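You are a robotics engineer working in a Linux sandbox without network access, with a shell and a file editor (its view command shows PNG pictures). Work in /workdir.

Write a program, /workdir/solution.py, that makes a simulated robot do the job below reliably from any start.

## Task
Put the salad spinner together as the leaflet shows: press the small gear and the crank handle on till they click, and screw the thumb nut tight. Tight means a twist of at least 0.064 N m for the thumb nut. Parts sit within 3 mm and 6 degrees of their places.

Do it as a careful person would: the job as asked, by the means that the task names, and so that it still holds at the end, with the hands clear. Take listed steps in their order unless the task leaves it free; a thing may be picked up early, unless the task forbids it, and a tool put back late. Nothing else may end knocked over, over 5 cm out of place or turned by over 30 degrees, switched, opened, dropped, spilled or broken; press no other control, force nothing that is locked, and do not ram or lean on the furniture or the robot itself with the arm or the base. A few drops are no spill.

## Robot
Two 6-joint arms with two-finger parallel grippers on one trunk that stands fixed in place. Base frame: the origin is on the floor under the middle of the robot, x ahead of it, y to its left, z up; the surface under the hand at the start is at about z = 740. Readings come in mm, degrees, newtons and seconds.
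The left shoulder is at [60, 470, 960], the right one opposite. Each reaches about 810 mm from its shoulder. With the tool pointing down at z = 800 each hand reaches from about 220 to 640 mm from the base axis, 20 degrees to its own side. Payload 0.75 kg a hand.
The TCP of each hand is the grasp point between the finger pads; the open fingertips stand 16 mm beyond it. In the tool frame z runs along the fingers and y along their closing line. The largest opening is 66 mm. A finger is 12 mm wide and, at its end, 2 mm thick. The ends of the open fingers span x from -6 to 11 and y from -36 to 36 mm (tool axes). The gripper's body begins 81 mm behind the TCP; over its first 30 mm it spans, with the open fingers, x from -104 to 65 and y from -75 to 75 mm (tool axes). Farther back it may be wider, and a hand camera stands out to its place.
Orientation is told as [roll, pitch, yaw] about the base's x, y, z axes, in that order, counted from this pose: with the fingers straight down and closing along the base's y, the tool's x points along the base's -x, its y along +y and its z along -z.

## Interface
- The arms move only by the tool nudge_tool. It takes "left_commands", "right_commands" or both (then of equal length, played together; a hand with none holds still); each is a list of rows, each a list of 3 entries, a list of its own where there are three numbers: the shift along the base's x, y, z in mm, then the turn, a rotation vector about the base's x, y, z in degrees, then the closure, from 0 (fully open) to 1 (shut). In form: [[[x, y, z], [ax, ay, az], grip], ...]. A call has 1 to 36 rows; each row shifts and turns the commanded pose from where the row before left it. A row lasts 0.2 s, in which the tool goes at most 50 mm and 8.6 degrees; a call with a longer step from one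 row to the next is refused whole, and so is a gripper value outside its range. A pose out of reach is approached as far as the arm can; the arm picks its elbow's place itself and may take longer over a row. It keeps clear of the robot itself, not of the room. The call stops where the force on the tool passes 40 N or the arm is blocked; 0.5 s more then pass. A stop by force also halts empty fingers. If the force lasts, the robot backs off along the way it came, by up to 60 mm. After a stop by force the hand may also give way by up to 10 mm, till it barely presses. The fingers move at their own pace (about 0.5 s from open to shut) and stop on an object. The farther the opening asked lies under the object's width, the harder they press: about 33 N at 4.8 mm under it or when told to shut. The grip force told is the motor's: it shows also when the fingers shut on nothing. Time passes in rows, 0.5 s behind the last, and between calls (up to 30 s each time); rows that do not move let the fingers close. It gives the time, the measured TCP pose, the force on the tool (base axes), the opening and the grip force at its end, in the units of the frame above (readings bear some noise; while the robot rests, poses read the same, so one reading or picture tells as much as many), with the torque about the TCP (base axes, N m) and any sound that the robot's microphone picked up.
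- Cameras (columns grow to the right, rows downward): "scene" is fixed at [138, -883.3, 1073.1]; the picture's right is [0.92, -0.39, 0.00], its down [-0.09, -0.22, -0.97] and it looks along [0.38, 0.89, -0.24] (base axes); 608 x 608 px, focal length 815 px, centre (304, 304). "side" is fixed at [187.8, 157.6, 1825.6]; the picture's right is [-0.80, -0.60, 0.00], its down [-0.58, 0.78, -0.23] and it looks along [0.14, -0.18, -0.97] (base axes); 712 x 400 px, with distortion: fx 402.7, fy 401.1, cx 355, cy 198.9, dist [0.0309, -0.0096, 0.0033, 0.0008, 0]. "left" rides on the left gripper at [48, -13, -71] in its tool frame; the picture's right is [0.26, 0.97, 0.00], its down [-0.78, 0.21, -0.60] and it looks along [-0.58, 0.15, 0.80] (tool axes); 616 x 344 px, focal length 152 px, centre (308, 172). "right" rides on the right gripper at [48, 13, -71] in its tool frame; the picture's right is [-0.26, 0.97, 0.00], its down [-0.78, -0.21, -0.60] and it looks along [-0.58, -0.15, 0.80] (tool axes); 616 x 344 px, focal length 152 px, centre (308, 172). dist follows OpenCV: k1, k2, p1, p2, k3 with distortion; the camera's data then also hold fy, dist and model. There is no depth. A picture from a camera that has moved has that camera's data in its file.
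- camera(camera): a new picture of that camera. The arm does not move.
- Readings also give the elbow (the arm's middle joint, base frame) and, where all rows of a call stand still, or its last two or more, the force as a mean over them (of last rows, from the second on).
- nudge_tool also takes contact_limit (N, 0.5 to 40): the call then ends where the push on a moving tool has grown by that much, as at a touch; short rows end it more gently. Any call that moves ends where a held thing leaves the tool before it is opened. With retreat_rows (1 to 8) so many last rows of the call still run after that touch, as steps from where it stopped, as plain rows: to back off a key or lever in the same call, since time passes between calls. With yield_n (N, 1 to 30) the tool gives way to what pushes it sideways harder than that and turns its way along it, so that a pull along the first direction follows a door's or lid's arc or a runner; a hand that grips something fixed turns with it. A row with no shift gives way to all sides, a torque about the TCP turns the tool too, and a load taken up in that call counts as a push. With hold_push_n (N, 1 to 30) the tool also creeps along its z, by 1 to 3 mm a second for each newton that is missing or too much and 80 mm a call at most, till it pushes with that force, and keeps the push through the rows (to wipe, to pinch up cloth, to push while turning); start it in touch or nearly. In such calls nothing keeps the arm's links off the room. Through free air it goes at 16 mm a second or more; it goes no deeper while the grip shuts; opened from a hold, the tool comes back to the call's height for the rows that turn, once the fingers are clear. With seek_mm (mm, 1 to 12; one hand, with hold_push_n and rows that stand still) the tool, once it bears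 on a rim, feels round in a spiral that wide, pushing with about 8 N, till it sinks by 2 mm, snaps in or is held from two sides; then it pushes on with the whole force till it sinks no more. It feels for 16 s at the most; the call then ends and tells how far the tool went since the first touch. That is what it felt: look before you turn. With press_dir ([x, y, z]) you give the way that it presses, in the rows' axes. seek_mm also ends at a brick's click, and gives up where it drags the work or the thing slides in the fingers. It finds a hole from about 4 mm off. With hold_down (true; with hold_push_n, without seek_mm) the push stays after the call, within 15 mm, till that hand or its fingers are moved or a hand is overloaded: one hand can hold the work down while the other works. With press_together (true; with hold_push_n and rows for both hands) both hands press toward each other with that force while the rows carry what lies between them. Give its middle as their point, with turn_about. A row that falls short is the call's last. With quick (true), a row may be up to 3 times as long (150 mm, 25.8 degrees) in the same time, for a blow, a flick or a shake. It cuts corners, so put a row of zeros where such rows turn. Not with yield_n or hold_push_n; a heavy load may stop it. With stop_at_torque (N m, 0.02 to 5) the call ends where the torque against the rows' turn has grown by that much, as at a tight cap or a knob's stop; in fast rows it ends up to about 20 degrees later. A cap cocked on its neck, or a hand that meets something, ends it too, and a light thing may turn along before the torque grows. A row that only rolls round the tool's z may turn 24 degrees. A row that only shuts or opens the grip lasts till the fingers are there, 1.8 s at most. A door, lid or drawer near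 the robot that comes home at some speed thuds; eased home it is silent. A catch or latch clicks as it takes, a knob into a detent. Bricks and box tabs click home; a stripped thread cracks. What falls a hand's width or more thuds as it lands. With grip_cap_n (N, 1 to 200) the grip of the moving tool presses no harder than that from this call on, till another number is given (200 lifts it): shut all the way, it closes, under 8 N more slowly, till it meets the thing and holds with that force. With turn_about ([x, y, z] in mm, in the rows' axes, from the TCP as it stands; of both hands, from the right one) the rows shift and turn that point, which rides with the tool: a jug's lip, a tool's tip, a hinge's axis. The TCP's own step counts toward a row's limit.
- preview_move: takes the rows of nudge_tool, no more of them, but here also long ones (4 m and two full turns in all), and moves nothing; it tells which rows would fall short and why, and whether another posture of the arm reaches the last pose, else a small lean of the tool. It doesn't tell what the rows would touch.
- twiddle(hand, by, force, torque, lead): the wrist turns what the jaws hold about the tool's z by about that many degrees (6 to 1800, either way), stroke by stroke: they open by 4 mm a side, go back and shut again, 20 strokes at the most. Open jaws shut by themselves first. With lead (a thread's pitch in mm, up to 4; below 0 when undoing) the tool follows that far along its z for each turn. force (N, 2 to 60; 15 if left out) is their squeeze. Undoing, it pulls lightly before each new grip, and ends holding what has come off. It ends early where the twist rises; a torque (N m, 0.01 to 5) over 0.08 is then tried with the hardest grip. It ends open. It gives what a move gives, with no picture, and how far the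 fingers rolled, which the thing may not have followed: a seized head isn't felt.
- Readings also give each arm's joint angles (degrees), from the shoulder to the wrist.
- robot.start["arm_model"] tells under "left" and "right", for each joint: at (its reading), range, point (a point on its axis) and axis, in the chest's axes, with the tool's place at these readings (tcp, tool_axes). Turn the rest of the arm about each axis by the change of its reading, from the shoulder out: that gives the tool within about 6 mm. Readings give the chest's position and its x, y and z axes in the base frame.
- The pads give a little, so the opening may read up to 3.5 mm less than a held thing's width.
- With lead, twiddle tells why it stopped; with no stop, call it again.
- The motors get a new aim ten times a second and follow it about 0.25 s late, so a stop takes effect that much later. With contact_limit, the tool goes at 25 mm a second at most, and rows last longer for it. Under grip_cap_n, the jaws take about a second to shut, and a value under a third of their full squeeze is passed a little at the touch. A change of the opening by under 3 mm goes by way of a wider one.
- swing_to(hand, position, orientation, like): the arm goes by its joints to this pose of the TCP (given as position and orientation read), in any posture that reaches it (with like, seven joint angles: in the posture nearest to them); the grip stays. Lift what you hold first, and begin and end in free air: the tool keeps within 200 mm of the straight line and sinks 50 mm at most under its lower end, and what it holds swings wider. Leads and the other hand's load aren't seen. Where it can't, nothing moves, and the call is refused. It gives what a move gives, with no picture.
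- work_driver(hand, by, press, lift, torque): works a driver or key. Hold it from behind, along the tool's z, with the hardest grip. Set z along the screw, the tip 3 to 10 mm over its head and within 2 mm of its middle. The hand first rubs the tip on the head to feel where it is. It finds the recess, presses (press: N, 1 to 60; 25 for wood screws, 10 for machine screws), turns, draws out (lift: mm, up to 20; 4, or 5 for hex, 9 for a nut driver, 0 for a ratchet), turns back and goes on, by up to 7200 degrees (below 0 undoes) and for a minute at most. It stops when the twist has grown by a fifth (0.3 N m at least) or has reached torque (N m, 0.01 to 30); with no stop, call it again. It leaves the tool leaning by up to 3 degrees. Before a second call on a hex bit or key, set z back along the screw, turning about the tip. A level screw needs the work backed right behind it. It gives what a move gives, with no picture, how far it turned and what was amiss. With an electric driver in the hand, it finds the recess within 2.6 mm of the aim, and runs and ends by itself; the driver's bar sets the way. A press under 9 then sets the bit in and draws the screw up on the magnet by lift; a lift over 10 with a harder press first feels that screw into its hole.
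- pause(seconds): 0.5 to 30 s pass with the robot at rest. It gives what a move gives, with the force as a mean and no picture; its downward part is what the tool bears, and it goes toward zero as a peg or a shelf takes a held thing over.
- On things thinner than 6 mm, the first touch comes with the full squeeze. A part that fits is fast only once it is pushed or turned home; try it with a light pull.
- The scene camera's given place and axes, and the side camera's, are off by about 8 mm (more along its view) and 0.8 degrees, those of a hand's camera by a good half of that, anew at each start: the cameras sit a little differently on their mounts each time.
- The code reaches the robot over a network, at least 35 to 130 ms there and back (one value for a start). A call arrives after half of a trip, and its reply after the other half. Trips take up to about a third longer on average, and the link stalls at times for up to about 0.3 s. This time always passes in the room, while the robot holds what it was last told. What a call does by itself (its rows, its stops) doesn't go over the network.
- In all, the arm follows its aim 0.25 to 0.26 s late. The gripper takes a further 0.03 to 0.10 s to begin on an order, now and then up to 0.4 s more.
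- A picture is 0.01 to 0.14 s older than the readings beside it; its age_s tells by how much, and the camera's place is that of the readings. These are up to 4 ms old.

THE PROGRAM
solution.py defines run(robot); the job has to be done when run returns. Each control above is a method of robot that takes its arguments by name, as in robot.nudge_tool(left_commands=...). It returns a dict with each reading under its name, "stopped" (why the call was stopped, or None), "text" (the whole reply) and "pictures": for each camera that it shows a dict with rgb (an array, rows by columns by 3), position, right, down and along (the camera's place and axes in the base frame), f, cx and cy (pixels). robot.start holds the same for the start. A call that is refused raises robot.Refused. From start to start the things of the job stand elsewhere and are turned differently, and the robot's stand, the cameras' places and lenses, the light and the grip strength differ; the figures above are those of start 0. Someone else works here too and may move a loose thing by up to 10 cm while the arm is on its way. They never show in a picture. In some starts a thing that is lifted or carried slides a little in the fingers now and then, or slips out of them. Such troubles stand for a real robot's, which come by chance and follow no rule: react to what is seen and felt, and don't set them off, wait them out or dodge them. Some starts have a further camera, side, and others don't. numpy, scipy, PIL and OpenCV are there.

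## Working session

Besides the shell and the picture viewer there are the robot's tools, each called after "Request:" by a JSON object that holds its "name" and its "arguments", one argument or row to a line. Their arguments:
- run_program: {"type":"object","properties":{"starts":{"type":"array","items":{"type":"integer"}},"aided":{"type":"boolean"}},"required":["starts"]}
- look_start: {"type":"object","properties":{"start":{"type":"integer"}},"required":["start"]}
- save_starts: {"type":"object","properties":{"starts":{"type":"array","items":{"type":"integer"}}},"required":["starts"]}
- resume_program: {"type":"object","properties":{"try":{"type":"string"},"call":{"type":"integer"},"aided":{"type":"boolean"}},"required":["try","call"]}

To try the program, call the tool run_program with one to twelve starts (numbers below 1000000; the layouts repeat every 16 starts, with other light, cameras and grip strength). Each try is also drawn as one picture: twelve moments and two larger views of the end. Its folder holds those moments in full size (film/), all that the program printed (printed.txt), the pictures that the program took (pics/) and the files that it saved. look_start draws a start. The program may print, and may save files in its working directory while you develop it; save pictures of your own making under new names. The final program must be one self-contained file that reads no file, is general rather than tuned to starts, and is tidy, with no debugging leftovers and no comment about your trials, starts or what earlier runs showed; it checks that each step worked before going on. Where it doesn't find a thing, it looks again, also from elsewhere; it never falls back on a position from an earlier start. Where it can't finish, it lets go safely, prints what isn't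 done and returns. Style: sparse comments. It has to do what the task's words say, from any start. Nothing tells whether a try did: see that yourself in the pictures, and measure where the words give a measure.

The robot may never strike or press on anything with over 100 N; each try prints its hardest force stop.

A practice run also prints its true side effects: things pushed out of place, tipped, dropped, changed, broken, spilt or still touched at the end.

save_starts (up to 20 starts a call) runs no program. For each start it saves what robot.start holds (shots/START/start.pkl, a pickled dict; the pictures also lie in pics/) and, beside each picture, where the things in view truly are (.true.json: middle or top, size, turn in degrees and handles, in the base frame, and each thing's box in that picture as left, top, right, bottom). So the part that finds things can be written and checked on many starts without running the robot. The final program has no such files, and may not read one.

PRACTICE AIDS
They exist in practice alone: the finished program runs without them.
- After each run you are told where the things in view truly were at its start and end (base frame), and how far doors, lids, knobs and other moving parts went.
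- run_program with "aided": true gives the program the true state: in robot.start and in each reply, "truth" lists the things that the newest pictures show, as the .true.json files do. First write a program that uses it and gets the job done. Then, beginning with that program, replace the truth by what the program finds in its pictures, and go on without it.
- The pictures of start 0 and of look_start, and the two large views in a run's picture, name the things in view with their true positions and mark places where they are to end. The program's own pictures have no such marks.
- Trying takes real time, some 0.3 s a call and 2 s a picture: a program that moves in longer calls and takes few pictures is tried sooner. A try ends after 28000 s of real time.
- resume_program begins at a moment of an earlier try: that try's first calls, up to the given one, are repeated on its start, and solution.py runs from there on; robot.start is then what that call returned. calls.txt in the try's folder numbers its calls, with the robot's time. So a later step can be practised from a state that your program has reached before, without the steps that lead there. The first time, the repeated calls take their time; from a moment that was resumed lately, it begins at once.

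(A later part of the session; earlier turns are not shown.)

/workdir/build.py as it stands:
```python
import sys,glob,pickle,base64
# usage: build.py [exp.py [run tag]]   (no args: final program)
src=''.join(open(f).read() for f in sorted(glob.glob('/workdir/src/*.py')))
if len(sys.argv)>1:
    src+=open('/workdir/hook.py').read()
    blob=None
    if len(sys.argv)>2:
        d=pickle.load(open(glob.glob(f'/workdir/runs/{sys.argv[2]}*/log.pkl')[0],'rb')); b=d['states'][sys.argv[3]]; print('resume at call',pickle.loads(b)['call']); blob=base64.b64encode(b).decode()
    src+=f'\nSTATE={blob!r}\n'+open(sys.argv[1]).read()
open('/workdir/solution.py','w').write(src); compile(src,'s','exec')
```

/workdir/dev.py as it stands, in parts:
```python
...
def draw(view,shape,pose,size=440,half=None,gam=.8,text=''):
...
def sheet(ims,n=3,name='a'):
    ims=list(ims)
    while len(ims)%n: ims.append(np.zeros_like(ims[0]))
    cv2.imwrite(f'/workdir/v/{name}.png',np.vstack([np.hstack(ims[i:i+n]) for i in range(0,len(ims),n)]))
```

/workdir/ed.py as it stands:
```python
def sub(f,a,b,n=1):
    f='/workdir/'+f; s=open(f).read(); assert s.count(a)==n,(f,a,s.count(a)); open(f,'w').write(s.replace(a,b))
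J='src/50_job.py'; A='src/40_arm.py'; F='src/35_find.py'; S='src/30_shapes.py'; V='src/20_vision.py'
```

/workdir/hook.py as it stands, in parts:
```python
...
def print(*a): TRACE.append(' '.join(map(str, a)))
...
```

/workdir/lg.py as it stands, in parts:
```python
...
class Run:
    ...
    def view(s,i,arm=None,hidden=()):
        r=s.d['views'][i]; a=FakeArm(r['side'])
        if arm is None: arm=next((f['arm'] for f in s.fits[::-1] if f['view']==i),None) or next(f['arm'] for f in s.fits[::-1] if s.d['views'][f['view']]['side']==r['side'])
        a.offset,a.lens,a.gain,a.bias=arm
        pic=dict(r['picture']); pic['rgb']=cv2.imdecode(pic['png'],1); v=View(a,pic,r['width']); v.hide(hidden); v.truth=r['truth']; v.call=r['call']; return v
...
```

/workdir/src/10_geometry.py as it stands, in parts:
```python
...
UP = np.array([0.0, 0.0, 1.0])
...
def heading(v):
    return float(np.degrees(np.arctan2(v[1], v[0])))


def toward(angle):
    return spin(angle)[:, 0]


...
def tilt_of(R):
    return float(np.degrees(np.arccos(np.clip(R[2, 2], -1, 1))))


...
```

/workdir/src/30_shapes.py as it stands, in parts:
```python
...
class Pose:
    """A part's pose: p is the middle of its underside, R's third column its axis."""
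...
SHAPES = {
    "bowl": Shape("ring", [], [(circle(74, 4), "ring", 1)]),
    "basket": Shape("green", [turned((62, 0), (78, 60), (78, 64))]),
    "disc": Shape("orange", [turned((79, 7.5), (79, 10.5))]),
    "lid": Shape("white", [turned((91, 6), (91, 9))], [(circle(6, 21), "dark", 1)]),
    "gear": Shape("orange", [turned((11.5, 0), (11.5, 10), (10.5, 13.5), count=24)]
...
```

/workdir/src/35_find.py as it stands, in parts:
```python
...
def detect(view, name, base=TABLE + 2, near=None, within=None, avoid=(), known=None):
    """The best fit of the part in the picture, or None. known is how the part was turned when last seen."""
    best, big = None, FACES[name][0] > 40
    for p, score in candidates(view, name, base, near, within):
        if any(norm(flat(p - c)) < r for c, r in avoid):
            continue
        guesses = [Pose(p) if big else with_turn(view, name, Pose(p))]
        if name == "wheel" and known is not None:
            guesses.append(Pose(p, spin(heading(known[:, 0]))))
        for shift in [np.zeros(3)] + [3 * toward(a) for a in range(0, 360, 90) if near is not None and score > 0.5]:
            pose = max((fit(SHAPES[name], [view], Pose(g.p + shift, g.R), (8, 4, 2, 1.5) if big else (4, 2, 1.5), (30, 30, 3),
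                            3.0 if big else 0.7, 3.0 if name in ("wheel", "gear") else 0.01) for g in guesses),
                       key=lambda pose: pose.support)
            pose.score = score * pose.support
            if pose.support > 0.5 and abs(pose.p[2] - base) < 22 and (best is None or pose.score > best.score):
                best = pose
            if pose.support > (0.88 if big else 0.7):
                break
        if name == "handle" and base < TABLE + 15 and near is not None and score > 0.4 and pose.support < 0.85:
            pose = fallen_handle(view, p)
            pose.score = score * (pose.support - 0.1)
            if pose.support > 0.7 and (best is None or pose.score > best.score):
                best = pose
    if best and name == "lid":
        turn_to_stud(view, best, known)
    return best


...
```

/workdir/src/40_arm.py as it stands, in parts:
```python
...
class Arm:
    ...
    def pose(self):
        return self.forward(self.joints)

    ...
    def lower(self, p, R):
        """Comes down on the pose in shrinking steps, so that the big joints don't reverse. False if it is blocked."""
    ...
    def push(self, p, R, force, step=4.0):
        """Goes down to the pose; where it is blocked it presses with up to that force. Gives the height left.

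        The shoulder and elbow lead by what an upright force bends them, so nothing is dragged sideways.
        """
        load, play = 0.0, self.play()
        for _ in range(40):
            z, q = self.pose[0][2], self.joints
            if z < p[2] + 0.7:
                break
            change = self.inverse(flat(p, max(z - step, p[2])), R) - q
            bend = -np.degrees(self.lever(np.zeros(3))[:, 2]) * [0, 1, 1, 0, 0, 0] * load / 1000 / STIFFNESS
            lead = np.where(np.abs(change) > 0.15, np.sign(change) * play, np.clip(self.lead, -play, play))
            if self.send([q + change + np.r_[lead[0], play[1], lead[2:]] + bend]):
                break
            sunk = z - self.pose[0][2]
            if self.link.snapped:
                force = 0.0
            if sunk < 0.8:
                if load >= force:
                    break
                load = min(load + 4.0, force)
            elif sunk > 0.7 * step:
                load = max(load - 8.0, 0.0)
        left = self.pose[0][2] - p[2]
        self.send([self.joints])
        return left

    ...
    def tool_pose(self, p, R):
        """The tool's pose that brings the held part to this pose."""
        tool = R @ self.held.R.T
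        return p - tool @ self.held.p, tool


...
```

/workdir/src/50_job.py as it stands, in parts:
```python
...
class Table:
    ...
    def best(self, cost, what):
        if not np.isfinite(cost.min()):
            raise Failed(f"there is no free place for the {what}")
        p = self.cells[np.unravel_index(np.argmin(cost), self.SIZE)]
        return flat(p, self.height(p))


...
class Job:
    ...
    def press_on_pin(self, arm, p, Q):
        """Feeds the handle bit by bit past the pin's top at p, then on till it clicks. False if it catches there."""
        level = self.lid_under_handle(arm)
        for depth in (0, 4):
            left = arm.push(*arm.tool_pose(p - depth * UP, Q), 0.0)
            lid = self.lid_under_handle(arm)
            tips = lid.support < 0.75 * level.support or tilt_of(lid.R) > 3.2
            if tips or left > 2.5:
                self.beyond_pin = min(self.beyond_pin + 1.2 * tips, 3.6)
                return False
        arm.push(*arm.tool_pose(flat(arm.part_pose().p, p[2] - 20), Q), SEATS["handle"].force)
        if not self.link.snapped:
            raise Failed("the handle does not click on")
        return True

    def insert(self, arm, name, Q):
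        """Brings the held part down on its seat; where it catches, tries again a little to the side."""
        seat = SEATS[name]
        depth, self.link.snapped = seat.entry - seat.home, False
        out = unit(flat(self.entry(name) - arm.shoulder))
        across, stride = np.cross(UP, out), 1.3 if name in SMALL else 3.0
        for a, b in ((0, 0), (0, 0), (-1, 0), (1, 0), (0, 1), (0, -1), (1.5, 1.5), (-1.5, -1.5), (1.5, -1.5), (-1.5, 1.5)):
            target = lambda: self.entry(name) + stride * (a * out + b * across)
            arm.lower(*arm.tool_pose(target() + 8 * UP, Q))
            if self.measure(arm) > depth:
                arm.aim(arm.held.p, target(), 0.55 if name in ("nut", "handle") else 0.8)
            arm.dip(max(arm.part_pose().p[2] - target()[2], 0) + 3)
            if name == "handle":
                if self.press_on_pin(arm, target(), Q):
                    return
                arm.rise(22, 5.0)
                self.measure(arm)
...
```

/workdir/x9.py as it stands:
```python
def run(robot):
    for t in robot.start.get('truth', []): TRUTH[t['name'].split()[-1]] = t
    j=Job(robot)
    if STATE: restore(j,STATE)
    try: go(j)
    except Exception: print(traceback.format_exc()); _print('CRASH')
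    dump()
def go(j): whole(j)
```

```bash
cd /workdir; cat > /tmp/e.py <<'E'
import sys; sys.path.insert(0,'/workdir')
from ed import *
sub(J,'''            if tips or left > 2.5:
''','''            if self.link.snapped:
                return True
            if tips or left > 2.5:
''')
sub(J,'''arm.lower(*arm.tool_pose(target() + 8 * UP, Q))''','''arm.lower(*arm.tool_pose(target() + (10 if name == "handle" else 8) * UP, Q))''')
sub(F,'''            if pose.support > 0.5 and abs(pose.p[2] - base) < 22 and (best is None or pose.score > best.score):''',
'''            if pose.support > 0.5 and abs(pose.p[2] - base) < 22 and (best is None or pose.score > best.score):''')
E
python3 /tmp/e.py; sed -n '/def press_on_pin/,/def seated/p' src/50_job.py; python3 build.py x9.py
```

```text
    def press_on_pin(self, arm, p, Q):
        """Feeds the handle bit by bit past the pin's top at p, then on till it clicks. False if it catches there."""
        level = self.lid_under_handle(arm)
        for depth in (0, 4):
            left = arm.push(*arm.tool_pose(p - depth * UP, Q), 0.0)
            lid = self.lid_under_handle(arm)
            tips = lid.support < 0.75 * level.support or tilt_of(lid.R) > 3.2
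            if self.link.snapped:
                return True
            if tips or left > 2.5:
                self.beyond_pin = min(self.beyond_pin + 1.2 * tips, 3.6)
                return False
        arm.push(*arm.tool_pose(flat(arm.part_pose().p, p[2] - 20), Q), SEATS["handle"].force)
        if not self.link.snapped:
            raise Failed("the handle does not click on")
        return True

    def insert(self, arm, name, Q):
        """Brings the held part down on its seat; where it catches, tries again a little to the side."""
        seat = SEATS[name]
        depth, self.link.snapped = seat.entry - seat.home, False
        out = unit(flat(self.entry(name) - arm.shoulder))
        across, stride = np.cross(UP, out), 1.3 if name in SMALL else 3.0
        for a, b in ((0, 0), (0, 0), (-1, 0), (1, 0), (0, 1), (0, -1), (1.5, 1.5), (-1.5, -1.5), (1.5, -1.5), (-1.5, 1.5)):
            target = lambda: self.entry(name) + stride * (a * out + b * across)
            arm.lower(*arm.tool_pose(target() + (10 if name == "handle" else 8) * UP, Q))
            if self.measure(arm) > depth:
                arm.aim(arm.held.p, target(), 0.55 if name in ("nut", "handle") else 0.8)
            arm.dip(max(arm.part_pose().p[2] - target()[2], 0) + 3)
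            if name == "handle":
                if self.press_on_pin(arm, target(), Q):
                    return
                arm.rise(22, 5.0)
                self.measure(arm)
                continue
            home = target() - (depth + 5) * UP
            arm.push(*arm.tool_pose(home, Q), 0.0)
            if name in CLICKS and self.link.snapped:
                return
            gap = self.measure(arm)
            if gap < depth - 2 or gap < seat.slack:
                arm.push(*arm.tool_pose(flat(arm.part_pose().p, home[2]), Q), seat.force)
                if name in CLICKS and self.link.snapped:
                    return
                gap = self.measure(arm) if gap > seat.slack else gap
            if gap < seat.slack:
                return
            if name == "wheel" and gap < 13:
                Q = spin(wrap(heading(Q[:, 0]) + 4 - heading(self.entry(name) - self.parts["gear"].p), 12)
                         + heading(self.entry(name) - self.parts["gear"].p))
            arm.rise(max(depth - gap, 0) + (9 if name == "nut" else 16), 5.0)
        raise Failed(f"the {name} does not go on")

    def seated(self, arm, name):
```

Request:
{"name": "run_program", "arguments": {
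  "starts": [65,66,67,68,69,70,71,72,73,74,75,77],
  "aided": true
}}

```text
start 65: the program ran to its end; ended at 501 s after 380 calls; force stops 0; side effects: none; picture: runs/044_start65/film.png
truly, at the start (base frame, mm): spinner bowl middle [465.0, 35.0, 783.0], turned -90.0 degrees; spinner basket middle [353.0, 382.0, 776.0], turned -89.0 degrees; drive disc middle [508.0, 280.0, 766.0], turned -89.0 degrees; spinner lid middle [502.0, -210.0, 771.0], turned -90.0 degrees; crank wheel middle [320.0, -308.0, 762.0], turned 27.0 degrees; small gear middle [314.0, -216.0, 751.0], turned -148.0 degrees; thumb nut middle [330.0, -71.0, 747.0], turned -135.0 degrees; crank handle middle [391.0, -416.0, 755.0], turned -20.0 degrees; black parts tray middle [440.0, -255.0, 746.0], turned -90.0 degrees; grey parts tray middle [429.0, 334.0, 746.0], turned -89.0 degrees
truly, at the end (base frame, mm): spinner bowl middle [371.0, 2.0, 783.0], turned -88.0 degrees; spinner basket middle [371.0, 2.0, 781.0], turned -119.0 degrees; drive disc middle [371.0, 3.0, 829.0], turned -118.0 degrees; spinner lid middle [371.0, 3.0, 847.0], turned -137.0 degrees; crank wheel middle [327.0, -38.0, 859.0], turned -141.0 degrees; small gear middle [371.0, 3.0, 848.0], turned -23.0 degrees; thumb nut middle [334.0, -32.0, 870.0], turned -147.0 degrees; crank handle middle [297.0, -62.0, 878.0], turned 39.0 degrees; grey parts tray middle [429.0, 334.0, 746.0], turned -89.0 degrees; black parts tray middle [447.0, -253.0, 746.0], turned -91.0 degrees; green napkin middle [447.0, -586.0, 758.0]
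[]

start 66: the program ran to its end; ended at 531 s after 420 calls; force stops 0; side effects: none; picture: runs/044_start66/film.png
truly, at the start (base frame, mm): spinner bowl middle [555.0, 84.0, 783.0], turned -99.0 degrees; spinner basket middle [423.0, 420.0, 776.0], turned -88.0 degrees; drive disc middle [580.0, 321.0, 766.0], turned -88.0 degrees; spinner lid middle [552.0, -160.0, 771.0], turned -90.0 degrees; crank wheel middle [388.0, -316.0, 762.0], turned -17.0 degrees; small gear middle [364.0, 28.0, 747.0], turned -134.0 degrees; thumb nut middle [291.0, -64.0, 747.0], turned 3.0 degrees; crank handle middle [290.0, -222.0, 755.0], turned -102.0 degrees; black parts tray middle [490.0, -205.0, 746.0], turned -90.0 degrees
truly, at the end (base frame, mm): spinner bowl middle [350.0, 30.0, 783.0], turned -103.0 degrees; spinner basket middle [351.0, 29.0, 781.0], turned -139.0 degrees; drive disc middle [350.0, 29.0, 829.0], turned -139.0 degrees; spinner lid middle [351.0, 29.0, 847.0], turned -117.0 degrees; crank wheel middle [324.0, -25.0, 859.0], turned -111.0 degrees; small gear middle [350.0, 29.0, 848.0], turned -141.0 degrees; thumb nut middle [328.0, -17.0, 870.0], turned 5.0 degrees; crank handle middle [310.0, -61.0, 878.0], turned -91.0 degrees; grey parts tray middle [500.0, 373.0, 746.0], turned -88.0 degrees; black parts tray middle [490.0, -205.0, 746.0], turned -90.0 degrees; green napkin middle [498.0, -536.0, 758.0]
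['Trouble: the left arm was stopped on its way.']

start 67: the program ran to its end; ended at 508 s after 396 calls; force stops 0; side effects: none; picture: runs/044_start67/film.png
truly, at the start (base frame, mm): spinner bowl middle [445.0, 73.0, 783.0], turned -105.0 degrees; spinner basket middle [426.0, 444.0, 776.0], turned -98.0 degrees; drive disc middle [562.0, 318.0, 766.0], turned -98.0 degrees; spinner lid middle [552.0, -160.0, 771.0], turned -90.0 degrees; crank wheel middle [377.0, -290.0, 762.0], turned 84.0 degrees; small gear middle [423.0, -117.0, 751.0], turned 126.0 degrees; thumb nut middle [516.0, -333.0, 751.0], turned -117.0 degrees; crank handle middle [560.0, -287.0, 759.0], turned 79.0 degrees; black parts tray middle [490.0, -205.0, 746.0], turned -90.0 degrees; grey parts tray middle [493.0, 384.0, 746.0], turned -98.0 degrees
truly, at the end (base frame, mm): spinner bowl middle [416.0, 41.0, 783.0], turned -109.0 degrees; spinner basket middle [416.0, 41.0, 781.0], turned -149.0 degrees; drive disc middle [415.0, 41.0, 829.0], turned -129.0 degrees; spinner lid middle [415.0, 40.0, 847.0], turned -144.0 degrees; crank wheel middle [365.0, 6.0, 859.0], turned -153.0 degrees; small gear middle [415.0, 41.0, 848.0], turned 171.0 degrees; thumb nut middle [373.0, 10.0, 870.0], turned -154.0 degrees; crank handle middle [330.0, -12.0, 877.0], turned 118.0 degrees; grey parts tray middle [493.0, 384.0, 746.0], turned -98.0 degrees; black parts tray middle [489.0, -202.0, 746.0], turned -90.0 degrees; green napkin middle [497.0, -536.0, 758.0]
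[]

start 68: the program ran to its end; ended at 505 s after 401 calls; force stops 0; side effects: none; picture: runs/044_start68/film.png
truly, at the start (base frame, mm): spinner bowl middle [420.0, -29.0, 783.0], turned 83.0 degrees; spinner basket middle [429.0, 288.0, 776.0], turned -89.0 degrees; drive disc middle [584.0, 187.0, 766.0], turned -89.0 degrees; spinner lid middle [552.0, -310.0, 771.0], turned -90.0 degrees; crank wheel middle [372.0, -429.0, 762.0], turned 149.0 degrees; small gear middle [306.0, -170.0, 747.0], turned -55.0 degrees; thumb nut middle [422.0, -301.0, 751.0], turned -22.0 degrees; crank handle middle [334.0, -263.0, 759.0], turned -91.0 degrees; black parts tray middle [490.0, -355.0, 746.0], turned -90.0 degrees; grey parts tray middle [505.0, 240.0, 746.0], turned -89.0 degrees
truly, at the end (base frame, mm): spinner bowl middle [357.0, -7.0, 783.0], turned 88.0 degrees; spinner basket middle [357.0, -6.0, 781.0], turned -117.0 degrees; drive disc middle [357.0, -5.0, 829.0], turned -116.0 degrees; spinner lid middle [357.0, -5.0, 847.0], turned -137.0 degrees; crank wheel middle [314.0, -46.0, 859.0], turned -135.0 degrees; small gear middle [357.0, -5.0, 848.0], turned -119.0 degrees; thumb nut middle [320.0, -40.0, 870.0], turned 2.0 degrees; crank handle middle [286.0, -73.0, 878.0], turned -68.0 degrees; black parts tray middle [490.0, -355.0, 746.0], turned -90.0 degrees; grey parts tray middle [505.0, 240.0, 746.0], turned -89.0 degrees
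['Trouble: the right arm was stopped on its way.']

start 69: the program ran to its end; ended at 575 s after 440 calls; force stops 0; side effects: none; picture: runs/044_start69/film.png
truly, at the start (base frame, mm): spinner bowl middle [515.0, -15.0, 783.0], turned -90.0 degrees; spinner basket middle [440.0, 305.0, 776.0], turned -93.0 degrees; drive disc middle [586.0, 192.0, 766.0], turned -93.0 degrees; spinner lid middle [552.0, -260.0, 771.0], turned -90.0 degrees; crank wheel middle [382.0, -359.0, 762.0], turned -7.0 degrees; small gear middle [365.0, 42.0, 747.0], turned 97.0 degrees; thumb nut middle [377.0, -127.0, 747.0], turned 94.0 degrees; crank handle middle [333.0, -274.0, 759.0], turned 179.0 degrees; grey parts tray middle [511.0, 251.0, 746.0], turned -93.0 degrees; black parts tray middle [490.0, -305.0, 746.0], turned -90.0 degrees
truly, at the end (base frame, mm): spinner bowl middle [394.0, 8.0, 783.0], turned -90.0 degrees; spinner basket middle [393.0, 8.0, 781.0], turned -125.0 degrees; drive disc middle [394.0, 9.0, 829.0], turned -70.0 degrees; spinner lid middle [394.0, 9.0, 847.0], turned -134.0 degrees; crank wheel middle [352.0, -34.0, 859.0], turned -134.0 degrees; small gear middle [394.0, 9.0, 848.0], turned 123.0 degrees; thumb nut middle [359.0, -27.0, 870.0], turned 61.0 degrees; crank handle middle [325.0, -62.0, 878.0], turned 152.0 degrees; black parts tray middle [489.0, -305.0, 746.0], turned -90.0 degrees; grey parts tray middle [511.0, 251.0, 746.0], turned -93.0 degrees; green napkin middle [497.0, -636.0, 758.0]
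[]

start 70: the program ran to its end; ended at 514 s after 395 calls; force stops 0; side effects: none; picture: runs/044_start70/film.png
truly, at the start (base frame, mm): spinner bowl middle [438.0, 41.0, 783.0], turned -95.0 degrees; spinner basket middle [481.0, 384.0, 776.0], turned -93.0 degrees; drive disc middle [628.0, 271.0, 766.0], turned -93.0 degrees; spinner lid middle [612.0, -194.0, 772.0], turned -179.0 degrees; crank wheel middle [548.0, -439.0, 759.0], turned 70.0 degrees; small gear middle [413.0, -134.0, 751.0], turned 110.0 degrees; thumb nut middle [471.0, -276.0, 751.0], turned 93.0 degrees; crank handle middle [489.0, -140.0, 759.0], turned 122.0 degrees; black parts tray middle [544.0, -255.0, 746.0], turned -90.0 degrees; grey parts tray middle [553.0, 330.0, 746.0], turned -93.0 degrees
truly, at the end (base frame, mm): spinner bowl middle [436.0, 20.0, 783.0], turned -99.0 degrees; spinner basket middle [437.0, 19.0, 781.0], turned -133.0 degrees; drive disc middle [436.0, 19.0, 829.0], turned -131.0 degrees; spinner lid middle [435.0, 18.0, 847.0], turned -128.0 degrees; crank wheel middle [398.0, -29.0, 859.0], turned -127.0 degrees; small gear middle [436.0, 19.0, 848.0], turned 62.0 degrees; thumb nut middle [404.0, -22.0, 870.0], turned 119.0 degrees; crank handle middle [375.0, -60.0, 878.0], turned 127.0 degrees; black parts tray middle [547.0, -252.0, 746.0], turned -91.0 degrees; grey parts tray middle [553.0, 330.0, 746.0], turned -93.0 degrees; green napkin middle [548.0, -586.0, 758.0]
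[]

start 71: the program ran to its end; ended at 592 s after 443 calls; force stops 0; side effects: none; picture: runs/044_start71/film.png
truly, at the start (base frame, mm): spinner bowl middle [519.0, 132.0, 783.0], turned -84.0 degrees; spinner basket middle [428.0, 493.0, 776.0], turned -93.0 degrees; drive disc middle [574.0, 379.0, 766.0], turned -93.0 degrees; spinner lid middle [553.0, -98.0, 771.0], turned -92.0 degrees; crank wheel middle [390.0, -200.0, 762.0], turned 84.0 degrees; small gear middle [320.0, 231.0, 747.0], turned -152.0 degrees; thumb nut middle [347.0, -80.0, 751.0], turned 165.0 degrees; crank handle middle [604.0, -217.0, 759.0], turned 73.0 degrees; black parts tray middle [490.0, -141.0, 746.0], turned -92.0 degrees; grey parts tray middle [500.0, 439.0, 746.0], turned -93.0 degrees
truly, at the end (base frame, mm): spinner bowl middle [373.0, 87.0, 783.0], turned -88.0 degrees; spinner basket middle [374.0, 88.0, 781.0], turned -149.0 degrees; drive disc middle [373.0, 88.0, 829.0], turned -85.0 degrees; spinner lid middle [374.0, 88.0, 847.0], turned -118.0 degrees; crank wheel middle [346.0, 35.0, 859.0], turned -118.0 degrees; small gear middle [373.0, 88.0, 848.0], turned -161.0 degrees; thumb nut middle [351.0, 43.0, 870.0], turned -134.0 degrees; crank handle middle [328.0, 1.0, 878.0], turned 109.0 degrees; grey parts tray middle [500.0, 439.0, 746.0], turned -93.0 degrees; black parts tray middle [492.0, -140.0, 746.0], turned -92.0 degrees; green napkin middle [498.0, -486.0, 758.0]
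['Trouble: the handle sits askew in the fingers.']

start 72: the program ran to its end; ended at 494 s after 396 calls; force stops 0; side effects: none; picture: runs/044_start72/film.png
truly, at the start (base frame, mm): spinner bowl middle [522.0, -18.0, 783.0], turned -84.0 degrees; spinner basket middle [434.0, 330.0, 776.0], turned -91.0 degrees; drive disc middle [585.0, 223.0, 766.0], turned -91.0 degrees; spinner lid middle [540.0, -243.0, 771.0], turned -86.0 degrees; crank wheel middle [370.0, -371.0, 762.0], turned -131.0 degrees; small gear middle [370.0, 37.0, 747.0], turned 30.0 degrees; thumb nut middle [547.0, -378.0, 751.0], turned -62.0 degrees; crank handle middle [477.0, -377.0, 759.0], turned -174.0 degrees; black parts tray middle [481.0, -291.0, 746.0], turned -86.0 degrees; grey parts tray middle [508.0, 279.0, 746.0], turned -91.0 degrees; green napkin middle [497.0, -636.0, 758.0]
truly, at the end (base frame, mm): spinner bowl middle [421.0, -3.0, 783.0], turned -86.0 degrees; spinner basket middle [421.0, -3.0, 781.0], turned -121.0 degrees; drive disc middle [421.0, -3.0, 829.0], turned -118.0 degrees; spinner lid middle [421.0, -3.0, 847.0], turned -135.0 degrees; crank wheel middle [378.0, -46.0, 859.0], turned -133.0 degrees; small gear middle [421.0, -3.0, 848.0], turned 55.0 degrees; thumb nut middle [385.0, -39.0, 870.0], turned -30.0 degrees; crank handle middle [352.0, -74.0, 878.0], turned -134.0 degrees; black parts tray middle [482.0, -290.0, 746.0], turned -87.0 degrees; grey parts tray middle [508.0, 279.0, 746.0], turned -91.0 degrees; green napkin middle [497.0, -636.0, 758.0]
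['Trouble: the right arm was stopped on its way.']

start 73: the program ran to its end; ended at 561 s after 447 calls; force stops 0; side effects: none; picture: runs/044_start73/film.png
truly, at the start (base frame, mm): spinner bowl middle [465.0, 35.0, 783.0], turned -90.0 degrees; spinner basket middle [377.0, 353.0, 776.0], turned -93.0 degrees; drive disc middle [525.0, 241.0, 766.0], turned -93.0 degrees; spinner lid middle [516.0, -257.0, 771.0], turned 138.0 degrees; crank wheel middle [313.0, -335.0, 762.0], turned 134.0 degrees; small gear middle [505.0, -88.0, 747.0], turned -100.0 degrees; thumb nut middle [286.0, 12.0, 747.0], turned 60.0 degrees; crank handle middle [286.0, -138.0, 759.0], turned 164.0 degrees; black parts tray middle [440.0, -255.0, 746.0], turned -90.0 degrees; grey parts tray middle [449.0, 299.0, 746.0], turned -93.0 degrees
truly, at the end (base frame, mm): spinner bowl middle [352.0, 51.0, 783.0], turned -90.0 degrees; spinner basket middle [352.0, 51.0, 781.0], turned -131.0 degrees; drive disc middle [351.0, 50.0, 829.0], turned -115.0 degrees; spinner lid middle [351.0, 50.0, 847.0], turned -127.0 degrees; crank wheel middle [314.0, 4.0, 859.0], turned -135.0 degrees; small gear middle [351.0, 50.0, 848.0], turned -118.0 degrees; thumb nut middle [320.0, 10.0, 870.0], turned 47.0 degrees; crank handle middle [286.0, -24.0, 878.0], turned -129.0 degrees; black parts tray middle [440.0, -255.0, 746.0], turned -90.0 degrees; grey parts tray middle [449.0, 299.0, 746.0], turned -93.0 degrees; green napkin middle [448.0, -586.0, 758.0]
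['Trouble: the handle sits askew in the fingers.']

start 74: the program ran to its end; ended at 518 s after 424 calls; force stops 0; side effects: none; picture: runs/044_start74/film.png
truly, at the start (base frame, mm): spinner bowl middle [533.0, 48.0, 783.0], turned -77.0 degrees; spinner basket middle [426.0, 393.0, 776.0], turned -94.0 degrees; drive disc middle [571.0, 276.0, 766.0], turned -94.0 degrees; spinner lid middle [552.0, -210.0, 771.0], turned -90.0 degrees; crank wheel middle [381.0, -310.0, 762.0], turned 57.0 degrees; small gear middle [589.0, -342.0, 751.0], turned 129.0 degrees; thumb nut middle [316.0, 2.0, 747.0], turned 106.0 degrees; crank handle middle [347.0, -154.0, 759.0], turned -48.0 degrees; black parts tray middle [490.0, -255.0, 746.0], turned -90.0 degrees
truly, at the end (base frame, mm): spinner bowl middle [396.0, 16.0, 783.0], turned -79.0 degrees; spinner basket middle [396.0, 16.0, 781.0], turned -137.0 degrees; drive disc middle [396.0, 17.0, 829.0], turned -121.0 degrees; spinner lid middle [397.0, 17.0, 847.0], turned -138.0 degrees; crank wheel middle [351.0, -22.0, 859.0], turned -148.0 degrees; small gear middle [396.0, 17.0, 848.0], turned 176.0 degrees; thumb nut middle [359.0, -17.0, 870.0], turned 87.0 degrees; crank handle middle [319.0, -42.0, 878.0], turned -38.0 degrees; grey parts tray middle [497.0, 337.0, 746.0], turned -94.0 degrees; black parts tray middle [490.0, -255.0, 746.0], turned -90.0 degrees; green napkin middle [497.0, -586.0, 758.0]
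[]

start 75: the program ran to its end; ended at 517 s after 409 calls; force stops 0; side effects: none; picture: runs/044_start75/film.png
truly, at the start (base frame, mm): spinner bowl middle [343.0, -57.0, 783.0], turned -102.0 degrees; spinner basket middle [352.0, 271.0, 776.0], turned -88.0 degrees; drive disc middle [509.0, 172.0, 766.0], turned -88.0 degrees; spinner lid middle [501.0, -305.0, 771.0], turned -93.0 degrees; crank wheel middle [324.0, -265.0, 762.0], turned -66.0 degrees; small gear middle [552.0, 4.0, 747.0], turned 43.0 degrees; thumb nut middle [491.0, -523.0, 747.0], turned 169.0 degrees; crank handle middle [523.0, -93.0, 755.0], turned -150.0 degrees; grey parts tray middle [429.0, 224.0, 746.0], turned -88.0 degrees; black parts tray middle [436.0, -347.0, 746.0], turned -93.0 degrees
truly, at the end (base frame, mm): spinner bowl middle [358.0, -23.0, 783.0], turned -96.0 degrees; spinner basket middle [358.0, -23.0, 781.0], turned -107.0 degrees; drive disc middle [358.0, -22.0, 829.0], turned -108.0 degrees; spinner lid middle [359.0, -22.0, 847.0], turned -136.0 degrees; crank wheel middle [315.0, -63.0, 859.0], turned -145.0 degrees; small gear middle [358.0, -22.0, 848.0], turned 52.0 degrees; thumb nut middle [323.0, -58.0, 870.0], turned -60.0 degrees; crank handle middle [284.0, -85.0, 878.0], turned -129.0 degrees; black parts tray middle [436.0, -347.0, 746.0], turned -93.0 degrees; grey parts tray middle [429.0, 224.0, 746.0], turned -88.0 degrees; green napkin middle [447.0, -686.0, 758.0]
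[]

start 77: the program ran to its end; ended at 518 s after 392 calls; force stops 0; side effects: none; picture: runs/044_start77/film.png
truly, at the start (base frame, mm): spinner bowl middle [514.0, 110.0, 783.0], turned 91.0 degrees; spinner basket middle [355.0, 461.0, 776.0], turned -89.0 degrees; drive disc middle [510.0, 360.0, 766.0], turned -89.0 degrees; spinner lid middle [502.0, -110.0, 771.0], turned -90.0 degrees; crank wheel middle [367.0, -273.0, 762.0], turned -96.0 degrees; small gear middle [300.0, -42.0, 751.0], turned -7.0 degrees; thumb nut middle [538.0, -237.0, 751.0], turned 136.0 degrees; crank handle middle [286.0, -175.0, 759.0], turned -105.0 degrees; black parts tray middle [440.0, -155.0, 746.0], turned -90.0 degrees
truly, at the end (base frame, mm): spinner bowl middle [368.0, 73.0, 783.0], turned 78.0 degrees; spinner basket middle [368.0, 73.0, 781.0], turned -152.0 degrees; drive disc middle [367.0, 73.0, 829.0], turned -139.0 degrees; spinner lid middle [367.0, 72.0, 847.0], turned -134.0 degrees; crank wheel middle [326.0, 28.0, 859.0], turned -129.0 degrees; small gear middle [367.0, 73.0, 848.0], turned -98.0 degrees; thumb nut middle [331.0, 35.0, 870.0], turned 157.0 degrees; crank handle middle [301.0, -2.0, 878.0], turned -96.0 degrees; grey parts tray middle [431.0, 413.0, 746.0], turned -89.0 degrees; black parts tray middle [440.0, -155.0, 746.0], turned -90.0 degrees; green napkin middle [447.0, -486.0, 758.0]
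[]
```

```bash
cd /workdir; for s in 66 68 72; do echo == $s; grep -B5 -A5 Trouble runs/044_start$s/trace.txt | cut -c1-220; done
```

```text
== 66
 93 inspect: bowl (351.7,32.7,743.1 y-0 t0.5 s0.99/236) T(348,32 z740 y-100 t0)
== 1 at call 93 clock 146.9 pics 18 cpu 33 wall 293
 95 inspect: bowl (351.7,32.6,743.1 y-0 t0.5 s0.99/240) T(348,32 z740 y-100 t0)
 105 pick: basket (425.7,421.5,744.2 y0 t0.4 s0.92/134) l lean0 q6 5 str374 w23.9 held 3.2,0.0,29.3 T(423,419 z767 y-88 t0)
   [107] stopped in row 3 (left hand): the held thing left the tool; the commanded pose is now the measured one
Trouble: the left arm was stopped on its way.
 109 inspect: bowl (352.1,31.9,743.4 y0 t0.5 s0.98/235) T(348,32 z740 y-100 t0)
 119 pick: basket (428.9,425.8,744.6 y-0 t0.4 s0.91/143) l lean0 q6 5 str377 w23.6 held 1.7,0.0,28.3 T(427,423 z769 y-87 t0)
 122 measure: gap 99.9 off -0.0,2.9 held 1.3,0.1,29.4 s0.34 w23.7 (352.0,35.0,852.3 y-49 t0.6) T(348,33 z851 y-136 t1) F-1
 123 bowl_change: 0.000
 128 measure: gap 23.5 off 1.2,-0.2 held 1.3,0.2,29.4 s0.32 w23.7 (353.3,31.9,775.9 y-49 t0.0) T(349,30 z774 y-136 t1) F1
== 68
 24 choose_spot: 360.0,-12.0,740.0
 35 pick: gear (306.6,-171.3,740.2 y4 t0.1 s0.76/68) r lean0 q6 87 str388 w30.7 held 2.2,-0.0,18.0 T(307,-170 z763 y-55 t0)
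 35 free_place: 488.0,-468.0,744.0
   [37] heard: thud
   [37] stopped in row 11 (right hand): the held thing left the tool; the commanded pose is now the measured one
Trouble: the right arm was stopped on its way.
 39 inspect: bowl (422.4,-31.3,742.7 y-0 t0.3 s0.99/241) T(420,-29 z740 y83 t0)
 39 choose_spot: 360.0,-12.0,740.0
 45 search: gear (451.4,-354.4,741.9 y2 t0.0 s0.56/29) T(448,-351 z744 y-159 t0)
 54 pick: gear (447.6,-353.9,743.9 y21 t0.0 s0.82/76) r lean0 q6 -2 str410 w31.3 held 5.2,0.0,17.6 T(450,-351 z769 y-158 t0)
 54 free_place: 488.0,-468.0,744.0
== 72
 143 seated: True (416.1,5.0,806.3 y-0 t0.2 s0.99/189) rel 0.6,-2.3,-1.1 T(419,-3 z807 y-118 t0)
== 3 at call 143 clock 181.9 pics 33 cpu 37 wall 373
 147 inspect: disc (404.8,5.3,804.6 y0 t0.2 s0.97/210) T(419,-3 z807 y-118 t0)
 159 pick: lid (532.6,-231.8,743.4 y-86 t0.3 s0.88/162) r lean9 q6 -77 str521 w29.3 held 4.5,-0.0,26.4 T(541,-243 z764 y-87 t1)
   [161] stopped in row 1 (right hand): the held thing left the tool; the commanded pose is now the measured one
Trouble: the right arm was stopped on its way.
 163 inspect: disc (405.0,5.3,804.7 y0 t0.2 s0.98/213) T(419,-3 z807 y-118 t0)
 173 pick: lid (528.2,-221.4,743.1 y-85 t0.3 s0.90/172) r lean9 q6 -79 str521 w29.1 held 5.6,0.0,26.6 T(537,-231 z767 y-86 t0)
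 176 measure: gap 58.0 off -2.5,-1.1 held 5.6,0.2,26.4 s0.74 w29.1 (402.4,4.4,875.7 y-125 t2.5) T(417,-3 z872 y-127 t2) F-2
 177 bowl_change: 0.000
 183 measure: gap 37.6 off 1.0,-0.6 held 5.6,0.2,26.4 s0.76 w29.1 (405.9,4.9,855.4 y-126 t0.2) T(420,-3 z856 y-128 t1) F-4
```

```bash
cd /workdir; for s in 71 73; do echo == $s; awk '/== 9/{f=1} f' runs/044_start$s/trace.txt | cut -c1-220; done; for s in 65 66 67 68 69 70 72 74 75 77; do echo $s $(grep -c 'press_on_pin: False' runs/044_start$s/trace.txt); done
```

```text
== 71
== 9 at call 371 clock 503.4 pics 61 cpu 56 wall 925
 375 inspect: wheel (350.1,40.4,841.4 y-120 t0.3 s0.68/175) T(346,35 z841 y-119 t0)
 384 pick: handle (601.1,-222.7,744.7 y-0 t0.1 s1.00/55) r lean6 q6 -3 str577 w22.4 held 3.7,0.0,26.7 T(606,-219 z771 y72 t2)
Trouble: the handle sits askew in the fingers.
 388 free_place: 508.0,-248.0,744.0
 396 lower: BLOCKED 1.8,2.3,6.7
 398 push: 0.0 (510.1,-245.6,752.8 y1 t0.9) T(516,-239 z743 y76 t9) F8
 403 inspect: wheel (351.3,39.8,841.9 y-120 t0.2 s0.70/166) T(346,35 z841 y-119 t0)
 413 pick: handle (509.6,-246.1,746.0 y-0 t0.1 s1.00/51) r lean0 q6 -3 str508 w22.5 held 2.5,-0.0,26.0 T(515,-238 z770 y75 t1)
 416 measure: gap 37.5 off 1.3,-0.4 held 1.5,0.6,25.3 s0.54 w22.5 (326.5,-3.9,901.3 y34 t0.1) T(329,0 z898 y109 t1) F-2 on (350.3,39.4,842.6 y-121 t0.9 s0.77/36)
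 420 measure: gap 24.2 off -1.1,-0.8 held 1.6,0.7,25.0 s0.76 w22.5 (324.2,-4.1,888.1 y33 t0.6) T(326,0 z884 y108 t1) F3 on (349.7,40.0,842.1 y-120 t1.0 s0.61/23)
 428 dip: (324.9,-4.4,874.8 y34 t1.6) T(327,0 z871 y108 t2) F2
 429 lid_under_handle: t0.4 s0.95 T(374,88 z820 y-117 t0) T(346,34 z840 y-119 t1)
 430 push: 0.0 (325.1,-4.3,874.0 y34 t1.7) T(327,0 z870 y108 t2) F-2
 431 lid_under_handle: t0.3 s0.91 T(374,87 z820 y-117 t0) T(346,34 z840 y-119 t0)
 432 push: 0.0 (325.2,-4.2,874.2 y34 t1.7) T(327,0 z870 y108 t2) F-1
 433 lid_under_handle: t0.6 s0.93 T(374,87 z820 y-117 t0) T(346,34 z841 y-119 t0)
   [434] heard: snap
 436 push: 16 (326.2,-3.1,865.2 y34 t0.5) T(328,0 z861 y108 t2) F2
 436 press_on_pin: True
 441 seated: True (326.8,-2.3,865.4 y-0 t0.1 s0.80/40) rel 0.8,-0.2,2.1 T(328,1 z863 y109 t0)
== 10 at call 441 clock 588.3 pics 73 cpu 63 wall 1066
== 73
== 9 at call 357 clock 469.7 pics 60 cpu 61 wall 880
 359 inspect: wheel (323.4,5.1,839.6 y-138 t0.2 s0.72/155) T(314,4 z841 y-138 t0)
 368 pick: handle (284.1,-142.6,745.3 y0 t0.1 s0.93/50) r lean0 q6 42 str401 w22.4 held 3.9,0.0,27.7 T(286,-138 z768 y165 t0)
 371 measure: gap 36.4 off 0.1,1.4 held 4.3,0.4,26.7 s0.97 w22.4 (287.0,-26.1,897.0 y47 t1.3) T(287,-20 z895 y-148 t1) F-1 on (323.7,5.1,838.8 y-139 t0.2 s0.83/55)
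 375 measure: gap 24.6 off -1.2,0.1 held 4.4,0.4,26.4 s1.00 w22.4 (285.7,-26.9,885.9 y47 t0.1) T(285,-21 z883 y-148 t0) F3 on (323.9,5.4,839.5 y-139 t0.2 s0.77/37)
 383 dip: (286.8,-26.1,878.5 y47 t0.6) T(287,-20 z876 y-148 t1) F7
 384 lid_under_handle: t0.1 s0.94 T(353,50 z820 y-129 t0) T(314,3 z839 y-138 t2)
 386 push: 0.0 (286.8,-26.6,878.1 y47 t0.1) T(287,-20 z876 y-148 t0) F4
 387 lid_under_handle: t0.7 s0.85 T(353,49 z819 y-129 t1) T(314,3 z838 y-137 t3)
 390 push: 0.0 (285.5,-27.8,872.5 y47 t0.4) T(285,-23 z867 y-149 t17) F2
 391 lid_under_handle: t8.2 s0.73 T(351,47 z819 y-129 t7) T(311,0 z835 y-137 t9)
 391 press_on_pin: False
 393 measure: gap 28.5 off -2.9,-4.4 held 9.6,0.6,25.4 s0.84 w22.4 (283.8,-35.8,889.3 y47 t13.9) T(286,-26 z882 y-150 t18) F-4 on (322.7,4.2,839.6 y-135 t0.4 s0.73/22)
Trouble: the handle sits askew in the fingers.
 395 free_place: 316.0,-164.0,744.0
 405 push: 0.0 (316.9,-162.8,744.5 y34 t0.6) T(319,-157 z744 y-162 t2) F1
 410 inspect: wheel (322.3,4.3,839.3 y-134 t0.1 s0.75/161) T(314,2 z841 y-134 t0)
 419 pick: handle (316.6,-162.7,745.3 y-0 t0.0 s0.98/51) r lean0 q6 23 str405 w22.2 held 4.7,0.0,28.5 T(318,-158 z769 y-162 t0)
 422 measure: gap 38.5 off -0.1,0.9 held 4.4,0.5,27.4 s1.00 w22.2 (286.6,-31.5,898.4 y33 t0.6) T(287,-25 z896 y-129 t0) F-2 on (321.8,4.2,839.0 y-134 t0.5 s0.69/44)
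 426 measure: gap 23.2 off -1.5,-0.7 held 4.6,0.5,27.0 s0.95 w22.2 (285.0,-33.2,884.0 y32 t0.1) T(285,-27 z881 y-129 t0) F2 on (321.7,4.1,839.3 y-134 t0.7 s0.65/22)
 429 dip: (286.2,-32.6,873.3 y33 t0.5) T(286,-26 z870 y-129 t1) F1
 430 lid_under_handle: t0.2 s0.91 T(351,50 z820 y-128 t0) T(313,2 z840 y-134 t1)
 431 push: 0.0 (286.2,-32.7,873.3 y33 t0.5) T(286,-26 z870 y-129 t1) F-1
 432 lid_under_handle: t0.1 s0.81 T(351,50 z820 y-128 t0) T(313,2 z840 y-134 t0)
 434 push: 0.0 (285.6,-32.1,870.8 y33 t0.1) T(285,-26 z868 y-129 t0) F-1
 435 lid_under_handle: t0.2 s0.76 T(351,49 z820 y-127 t0) T(313,2 z840 y-135 t0)
   [438] heard: snap
 440 push: 16 (285.9,-30.6,864.6 y32 t0.5) T(286,-24 z861 y-129 t1) F1
 440 press_on_pin: True
 445 seated: True (287.7,-29.0,864.0 y-0 t0.0 s0.71/35) rel -0.5,1.7,3.2 T(286,-24 z863 y-129 t0)
== 10 at call 445 clock 557.5 pics 78 cpu 70 wall 1047
65 0
66 0
67 0
68 0
69 0
70 0
72 0
74 1
75 1
77 0
```

```bash
cd /workdir; cat > t54.py <<'E'
from lg import *
import sys,os
def tool_yaw(R): return heading(R[:, 1]) - 90
def true_off(T,R):
    w=T['wheel']; ax=(np.array(T['nut']['centre'][:2])+np.array(w['centre'][:2])-9.9*toward(w['yaw'])[:2])/2
    h=T['handle']; e=np.r_[np.array(h['centre'][:2])-ax-48*toward(w['yaw'])[:2], h['centre'][2]-15-878]
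    return np.array([e@toward(w['yaw']), e@toward(w['yaw']+90), e[2]]), h['tilt'], w['tilt'], T['lid']['tilt']
for d in sorted(glob.glob('runs/'+sys.argv[1]+'*')):
    r=Run(os.path.basename(d)); out=os.path.basename(d); seen=set()
    print(out)
    for f in r.fits:
        if f['by']=='lid_under_handle' or f['name']=='wheel' and f['by']=='measure' and any(g['view']==f['view'] and g['name']=='handle' for g in r.fits):
            w=r.d['views'][f['view']]; o=true_off(w['truth'],None)
            if o[0][2]<12: print('   ',w['call'],f['by'][:4],np.round(o[0],1),o[1:])
E
python3 t54.py 044 | paste -sd' ' | sed 's/044_/\n/g; s/   */ /g' | cut -c1-330; cat > t51.py <<'E'
from lg import *
r=Run('044_start71')
i=[k for k,v in enumerate(r.d['views']) if 380<v['call']<400]
ims=[]
for k in i:
    fs=[f for f in r.fits if f['view']==k and f['name']=='handle']
    print(k,r.d['views'][k]['call'],r.d['views'][k]['truth']['handle']['tilt'],[(round(tilt_of(f['result'][1])),round(f['result'][2],2)) for f in fs])
    f=max(fs,key=lambda f:f['result'][2]); v=r.view(k,f['arm'])
    ims.append(draw(v,SHAPES['handle'],Pose(*f['result'][:2]),420,half=60))
sheet(ims,3)
E
python3 t51.py
```

```text
start65 359 meas [1.9 1.4 9. ] (1, 0, 0) 365 lid_ [ 0.9 0.3 -6. ] (1, 2, 0) 367 lid_ [ 0.5 0.6 -7. ] (1, 2, 0) 369 lid_ [ 0.9 0.3 -7. ] (1, 1, 0) 
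start66 401 meas [-1.4 1. -2. ] (7, 0, 0) 404 lid_ [-0.4 -0. -6. ] (7, 0, 0) 406 lid_ [-0.4 -0. -6. ] (8, 0, 0) 409 lid_ [ -0.4 -0. -15. ] (6, 1, 0) 
start67 376 meas [ 2.2 -0.4 8. ] (0, 0, 0) 382 lid_ [ 1.7 0.1 -8. ] (1, 2, 0) 384 lid_ [-0.6 -0.7 -8. ] (1, 0, 0) 386 lid_ [-0.1 0.2 -8. ] (1, 0, 0) 
start68 380 meas [0.4 0.5 6. ] (0, 0, 0) 386 lid_ [ 0.4 0.5 -6. ] (1, 1, 0) 388 lid_ [ 0.8 0.8 -8. ] (1, 1, 0) 390 lid_ [ 0.8 0.1 -7. ] (1, 0, 0) 
start69 420 meas [ 1.7 -3.3 9. ] (4, 0, 0) 425 lid_ [ 0.5 -1. -3. ] (5, 2, 0) 427 lid_ [ 0.5 -1. -4. ] (5, 0, 0) 430 lid_ [ 1.1 -0.4 -10. ] (3, 1, 0) 
start70 379 meas [-1.3 0.2 8. ] (1, 0, 0) 381 lid_ [ 1.2 -0.5 -7. ] (2, 2, 0) 383 lid_ [ 0.5 0.3 -8. ] (2, 2, 0) 385 lid_ [ 0.5 0.3 -9. ] (2, 2, 0) 
start71 420 meas [ 1.7 -0.3 6. ] (1, 0, 0) 429 lid_ [ 0.4 0.1 -7. ] (2, 1, 0) 431 lid_ [ 0.4 0.1 -8. ] (2, 0, 0) 433 lid_ [ 0.4 0.1 -7. ] (2, 0, 0) 
start72 379 meas [0.8 2.1 7. ] (1, 0, 0) 382 lid_ [ 1.5 -0.1 -7. ] (1, 2, 0) 384 lid_ [ 1.2 -0.5 -8. ] (1, 2, 0) 386 lid_ [ 1.2 -0.5 -9. ] (1, 2, 0) 
start73 375 meas [-0.2 -0.9 6. ] (0, 0, 0) 384 lid_ [-2.7 -0.7 -2. ] (1, 2, 0) 387 lid_ [-2.7 -1.4 -2. ] (0, 3, 1) 391 lid_ [-3.7 -1.8 -7. ] (17, 9, 7) 393 meas [ 1.1 -0.4 8. ] (18, 0, 0) 394 meas [ 1.1 -0.4 9. ] (18, 0, 0) 426 meas [ 2.6 -0.4 3. ] (0, 0, 0) 430 lid_ [ 0.8 -0.1 -7. ] (1, 1, 0) 432 lid_ [ 0.8 -0.1 -7. ] (1, 0, 0)
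start74 388 meas [-0.7 -1.1 3. ] (0, 0, 0) 392 lid_ [-0.4 -0.7 -3. ] (2, 2, 0) 396 lid_ [-1.1 -0.1 -8. ] (8, 0, 0) 401 meas [1.2 0.8 2. ] (3, 0, 0) 410 lid_ [ -0.2 -0.3 -10. ] (4, 2, 0) 412 lid_ [ 0.3 -0.5 -10. ] (5, 1, 0) 414 lid_ [ 0.3 -0.5 -10. ] (5, 1, 0) 
start75 373 meas [-0. -0.3 4. ] (2, 0, 0) 380 lid_ [-0.6 -1.2 -3. ] (2, 2, 0) 383 lid_ [-1.7 -0.3 -7. ] (5, 0, 0) 388 meas [-0.1 -1.4 3. ] (2, 0, 0) 394 lid_ [-0.3 -0. -9. ] (3, 2, 0) 396 lid_ [-0.3 -0. -9. ] (3, 1, 0) 398 lid_ [-0.3 -0. -9. ] (3, 1, 0) 
start77 375 meas [-0.5 -0.9 7. ] (1, 0, 0) 377 lid_ [ 1.4 -0. -9. ] (1, 2, 0) 379 lid_ [ 1.4 -0. -10. ] (1, 2, 0) 381 lid_ [ 1.4 -0. -10. ] (0, 2, 0)
63 387 13 [(18, 0.45), (17, 0.24), (8, 0.23), (1, 0.23), (6, 0.2), (16, 0.16), (23, 0.17), (31, 0.22), (39, 0.13), (49, 0.18)]
64 391 16 [(6, 0.87), (17, 0.29), (9, 0.32), (1, 0.5), (7, 0.56), (17, 0.11), (25, 0.12), (33, 0.12), (41, 0.13), (48, 0.14)]
```

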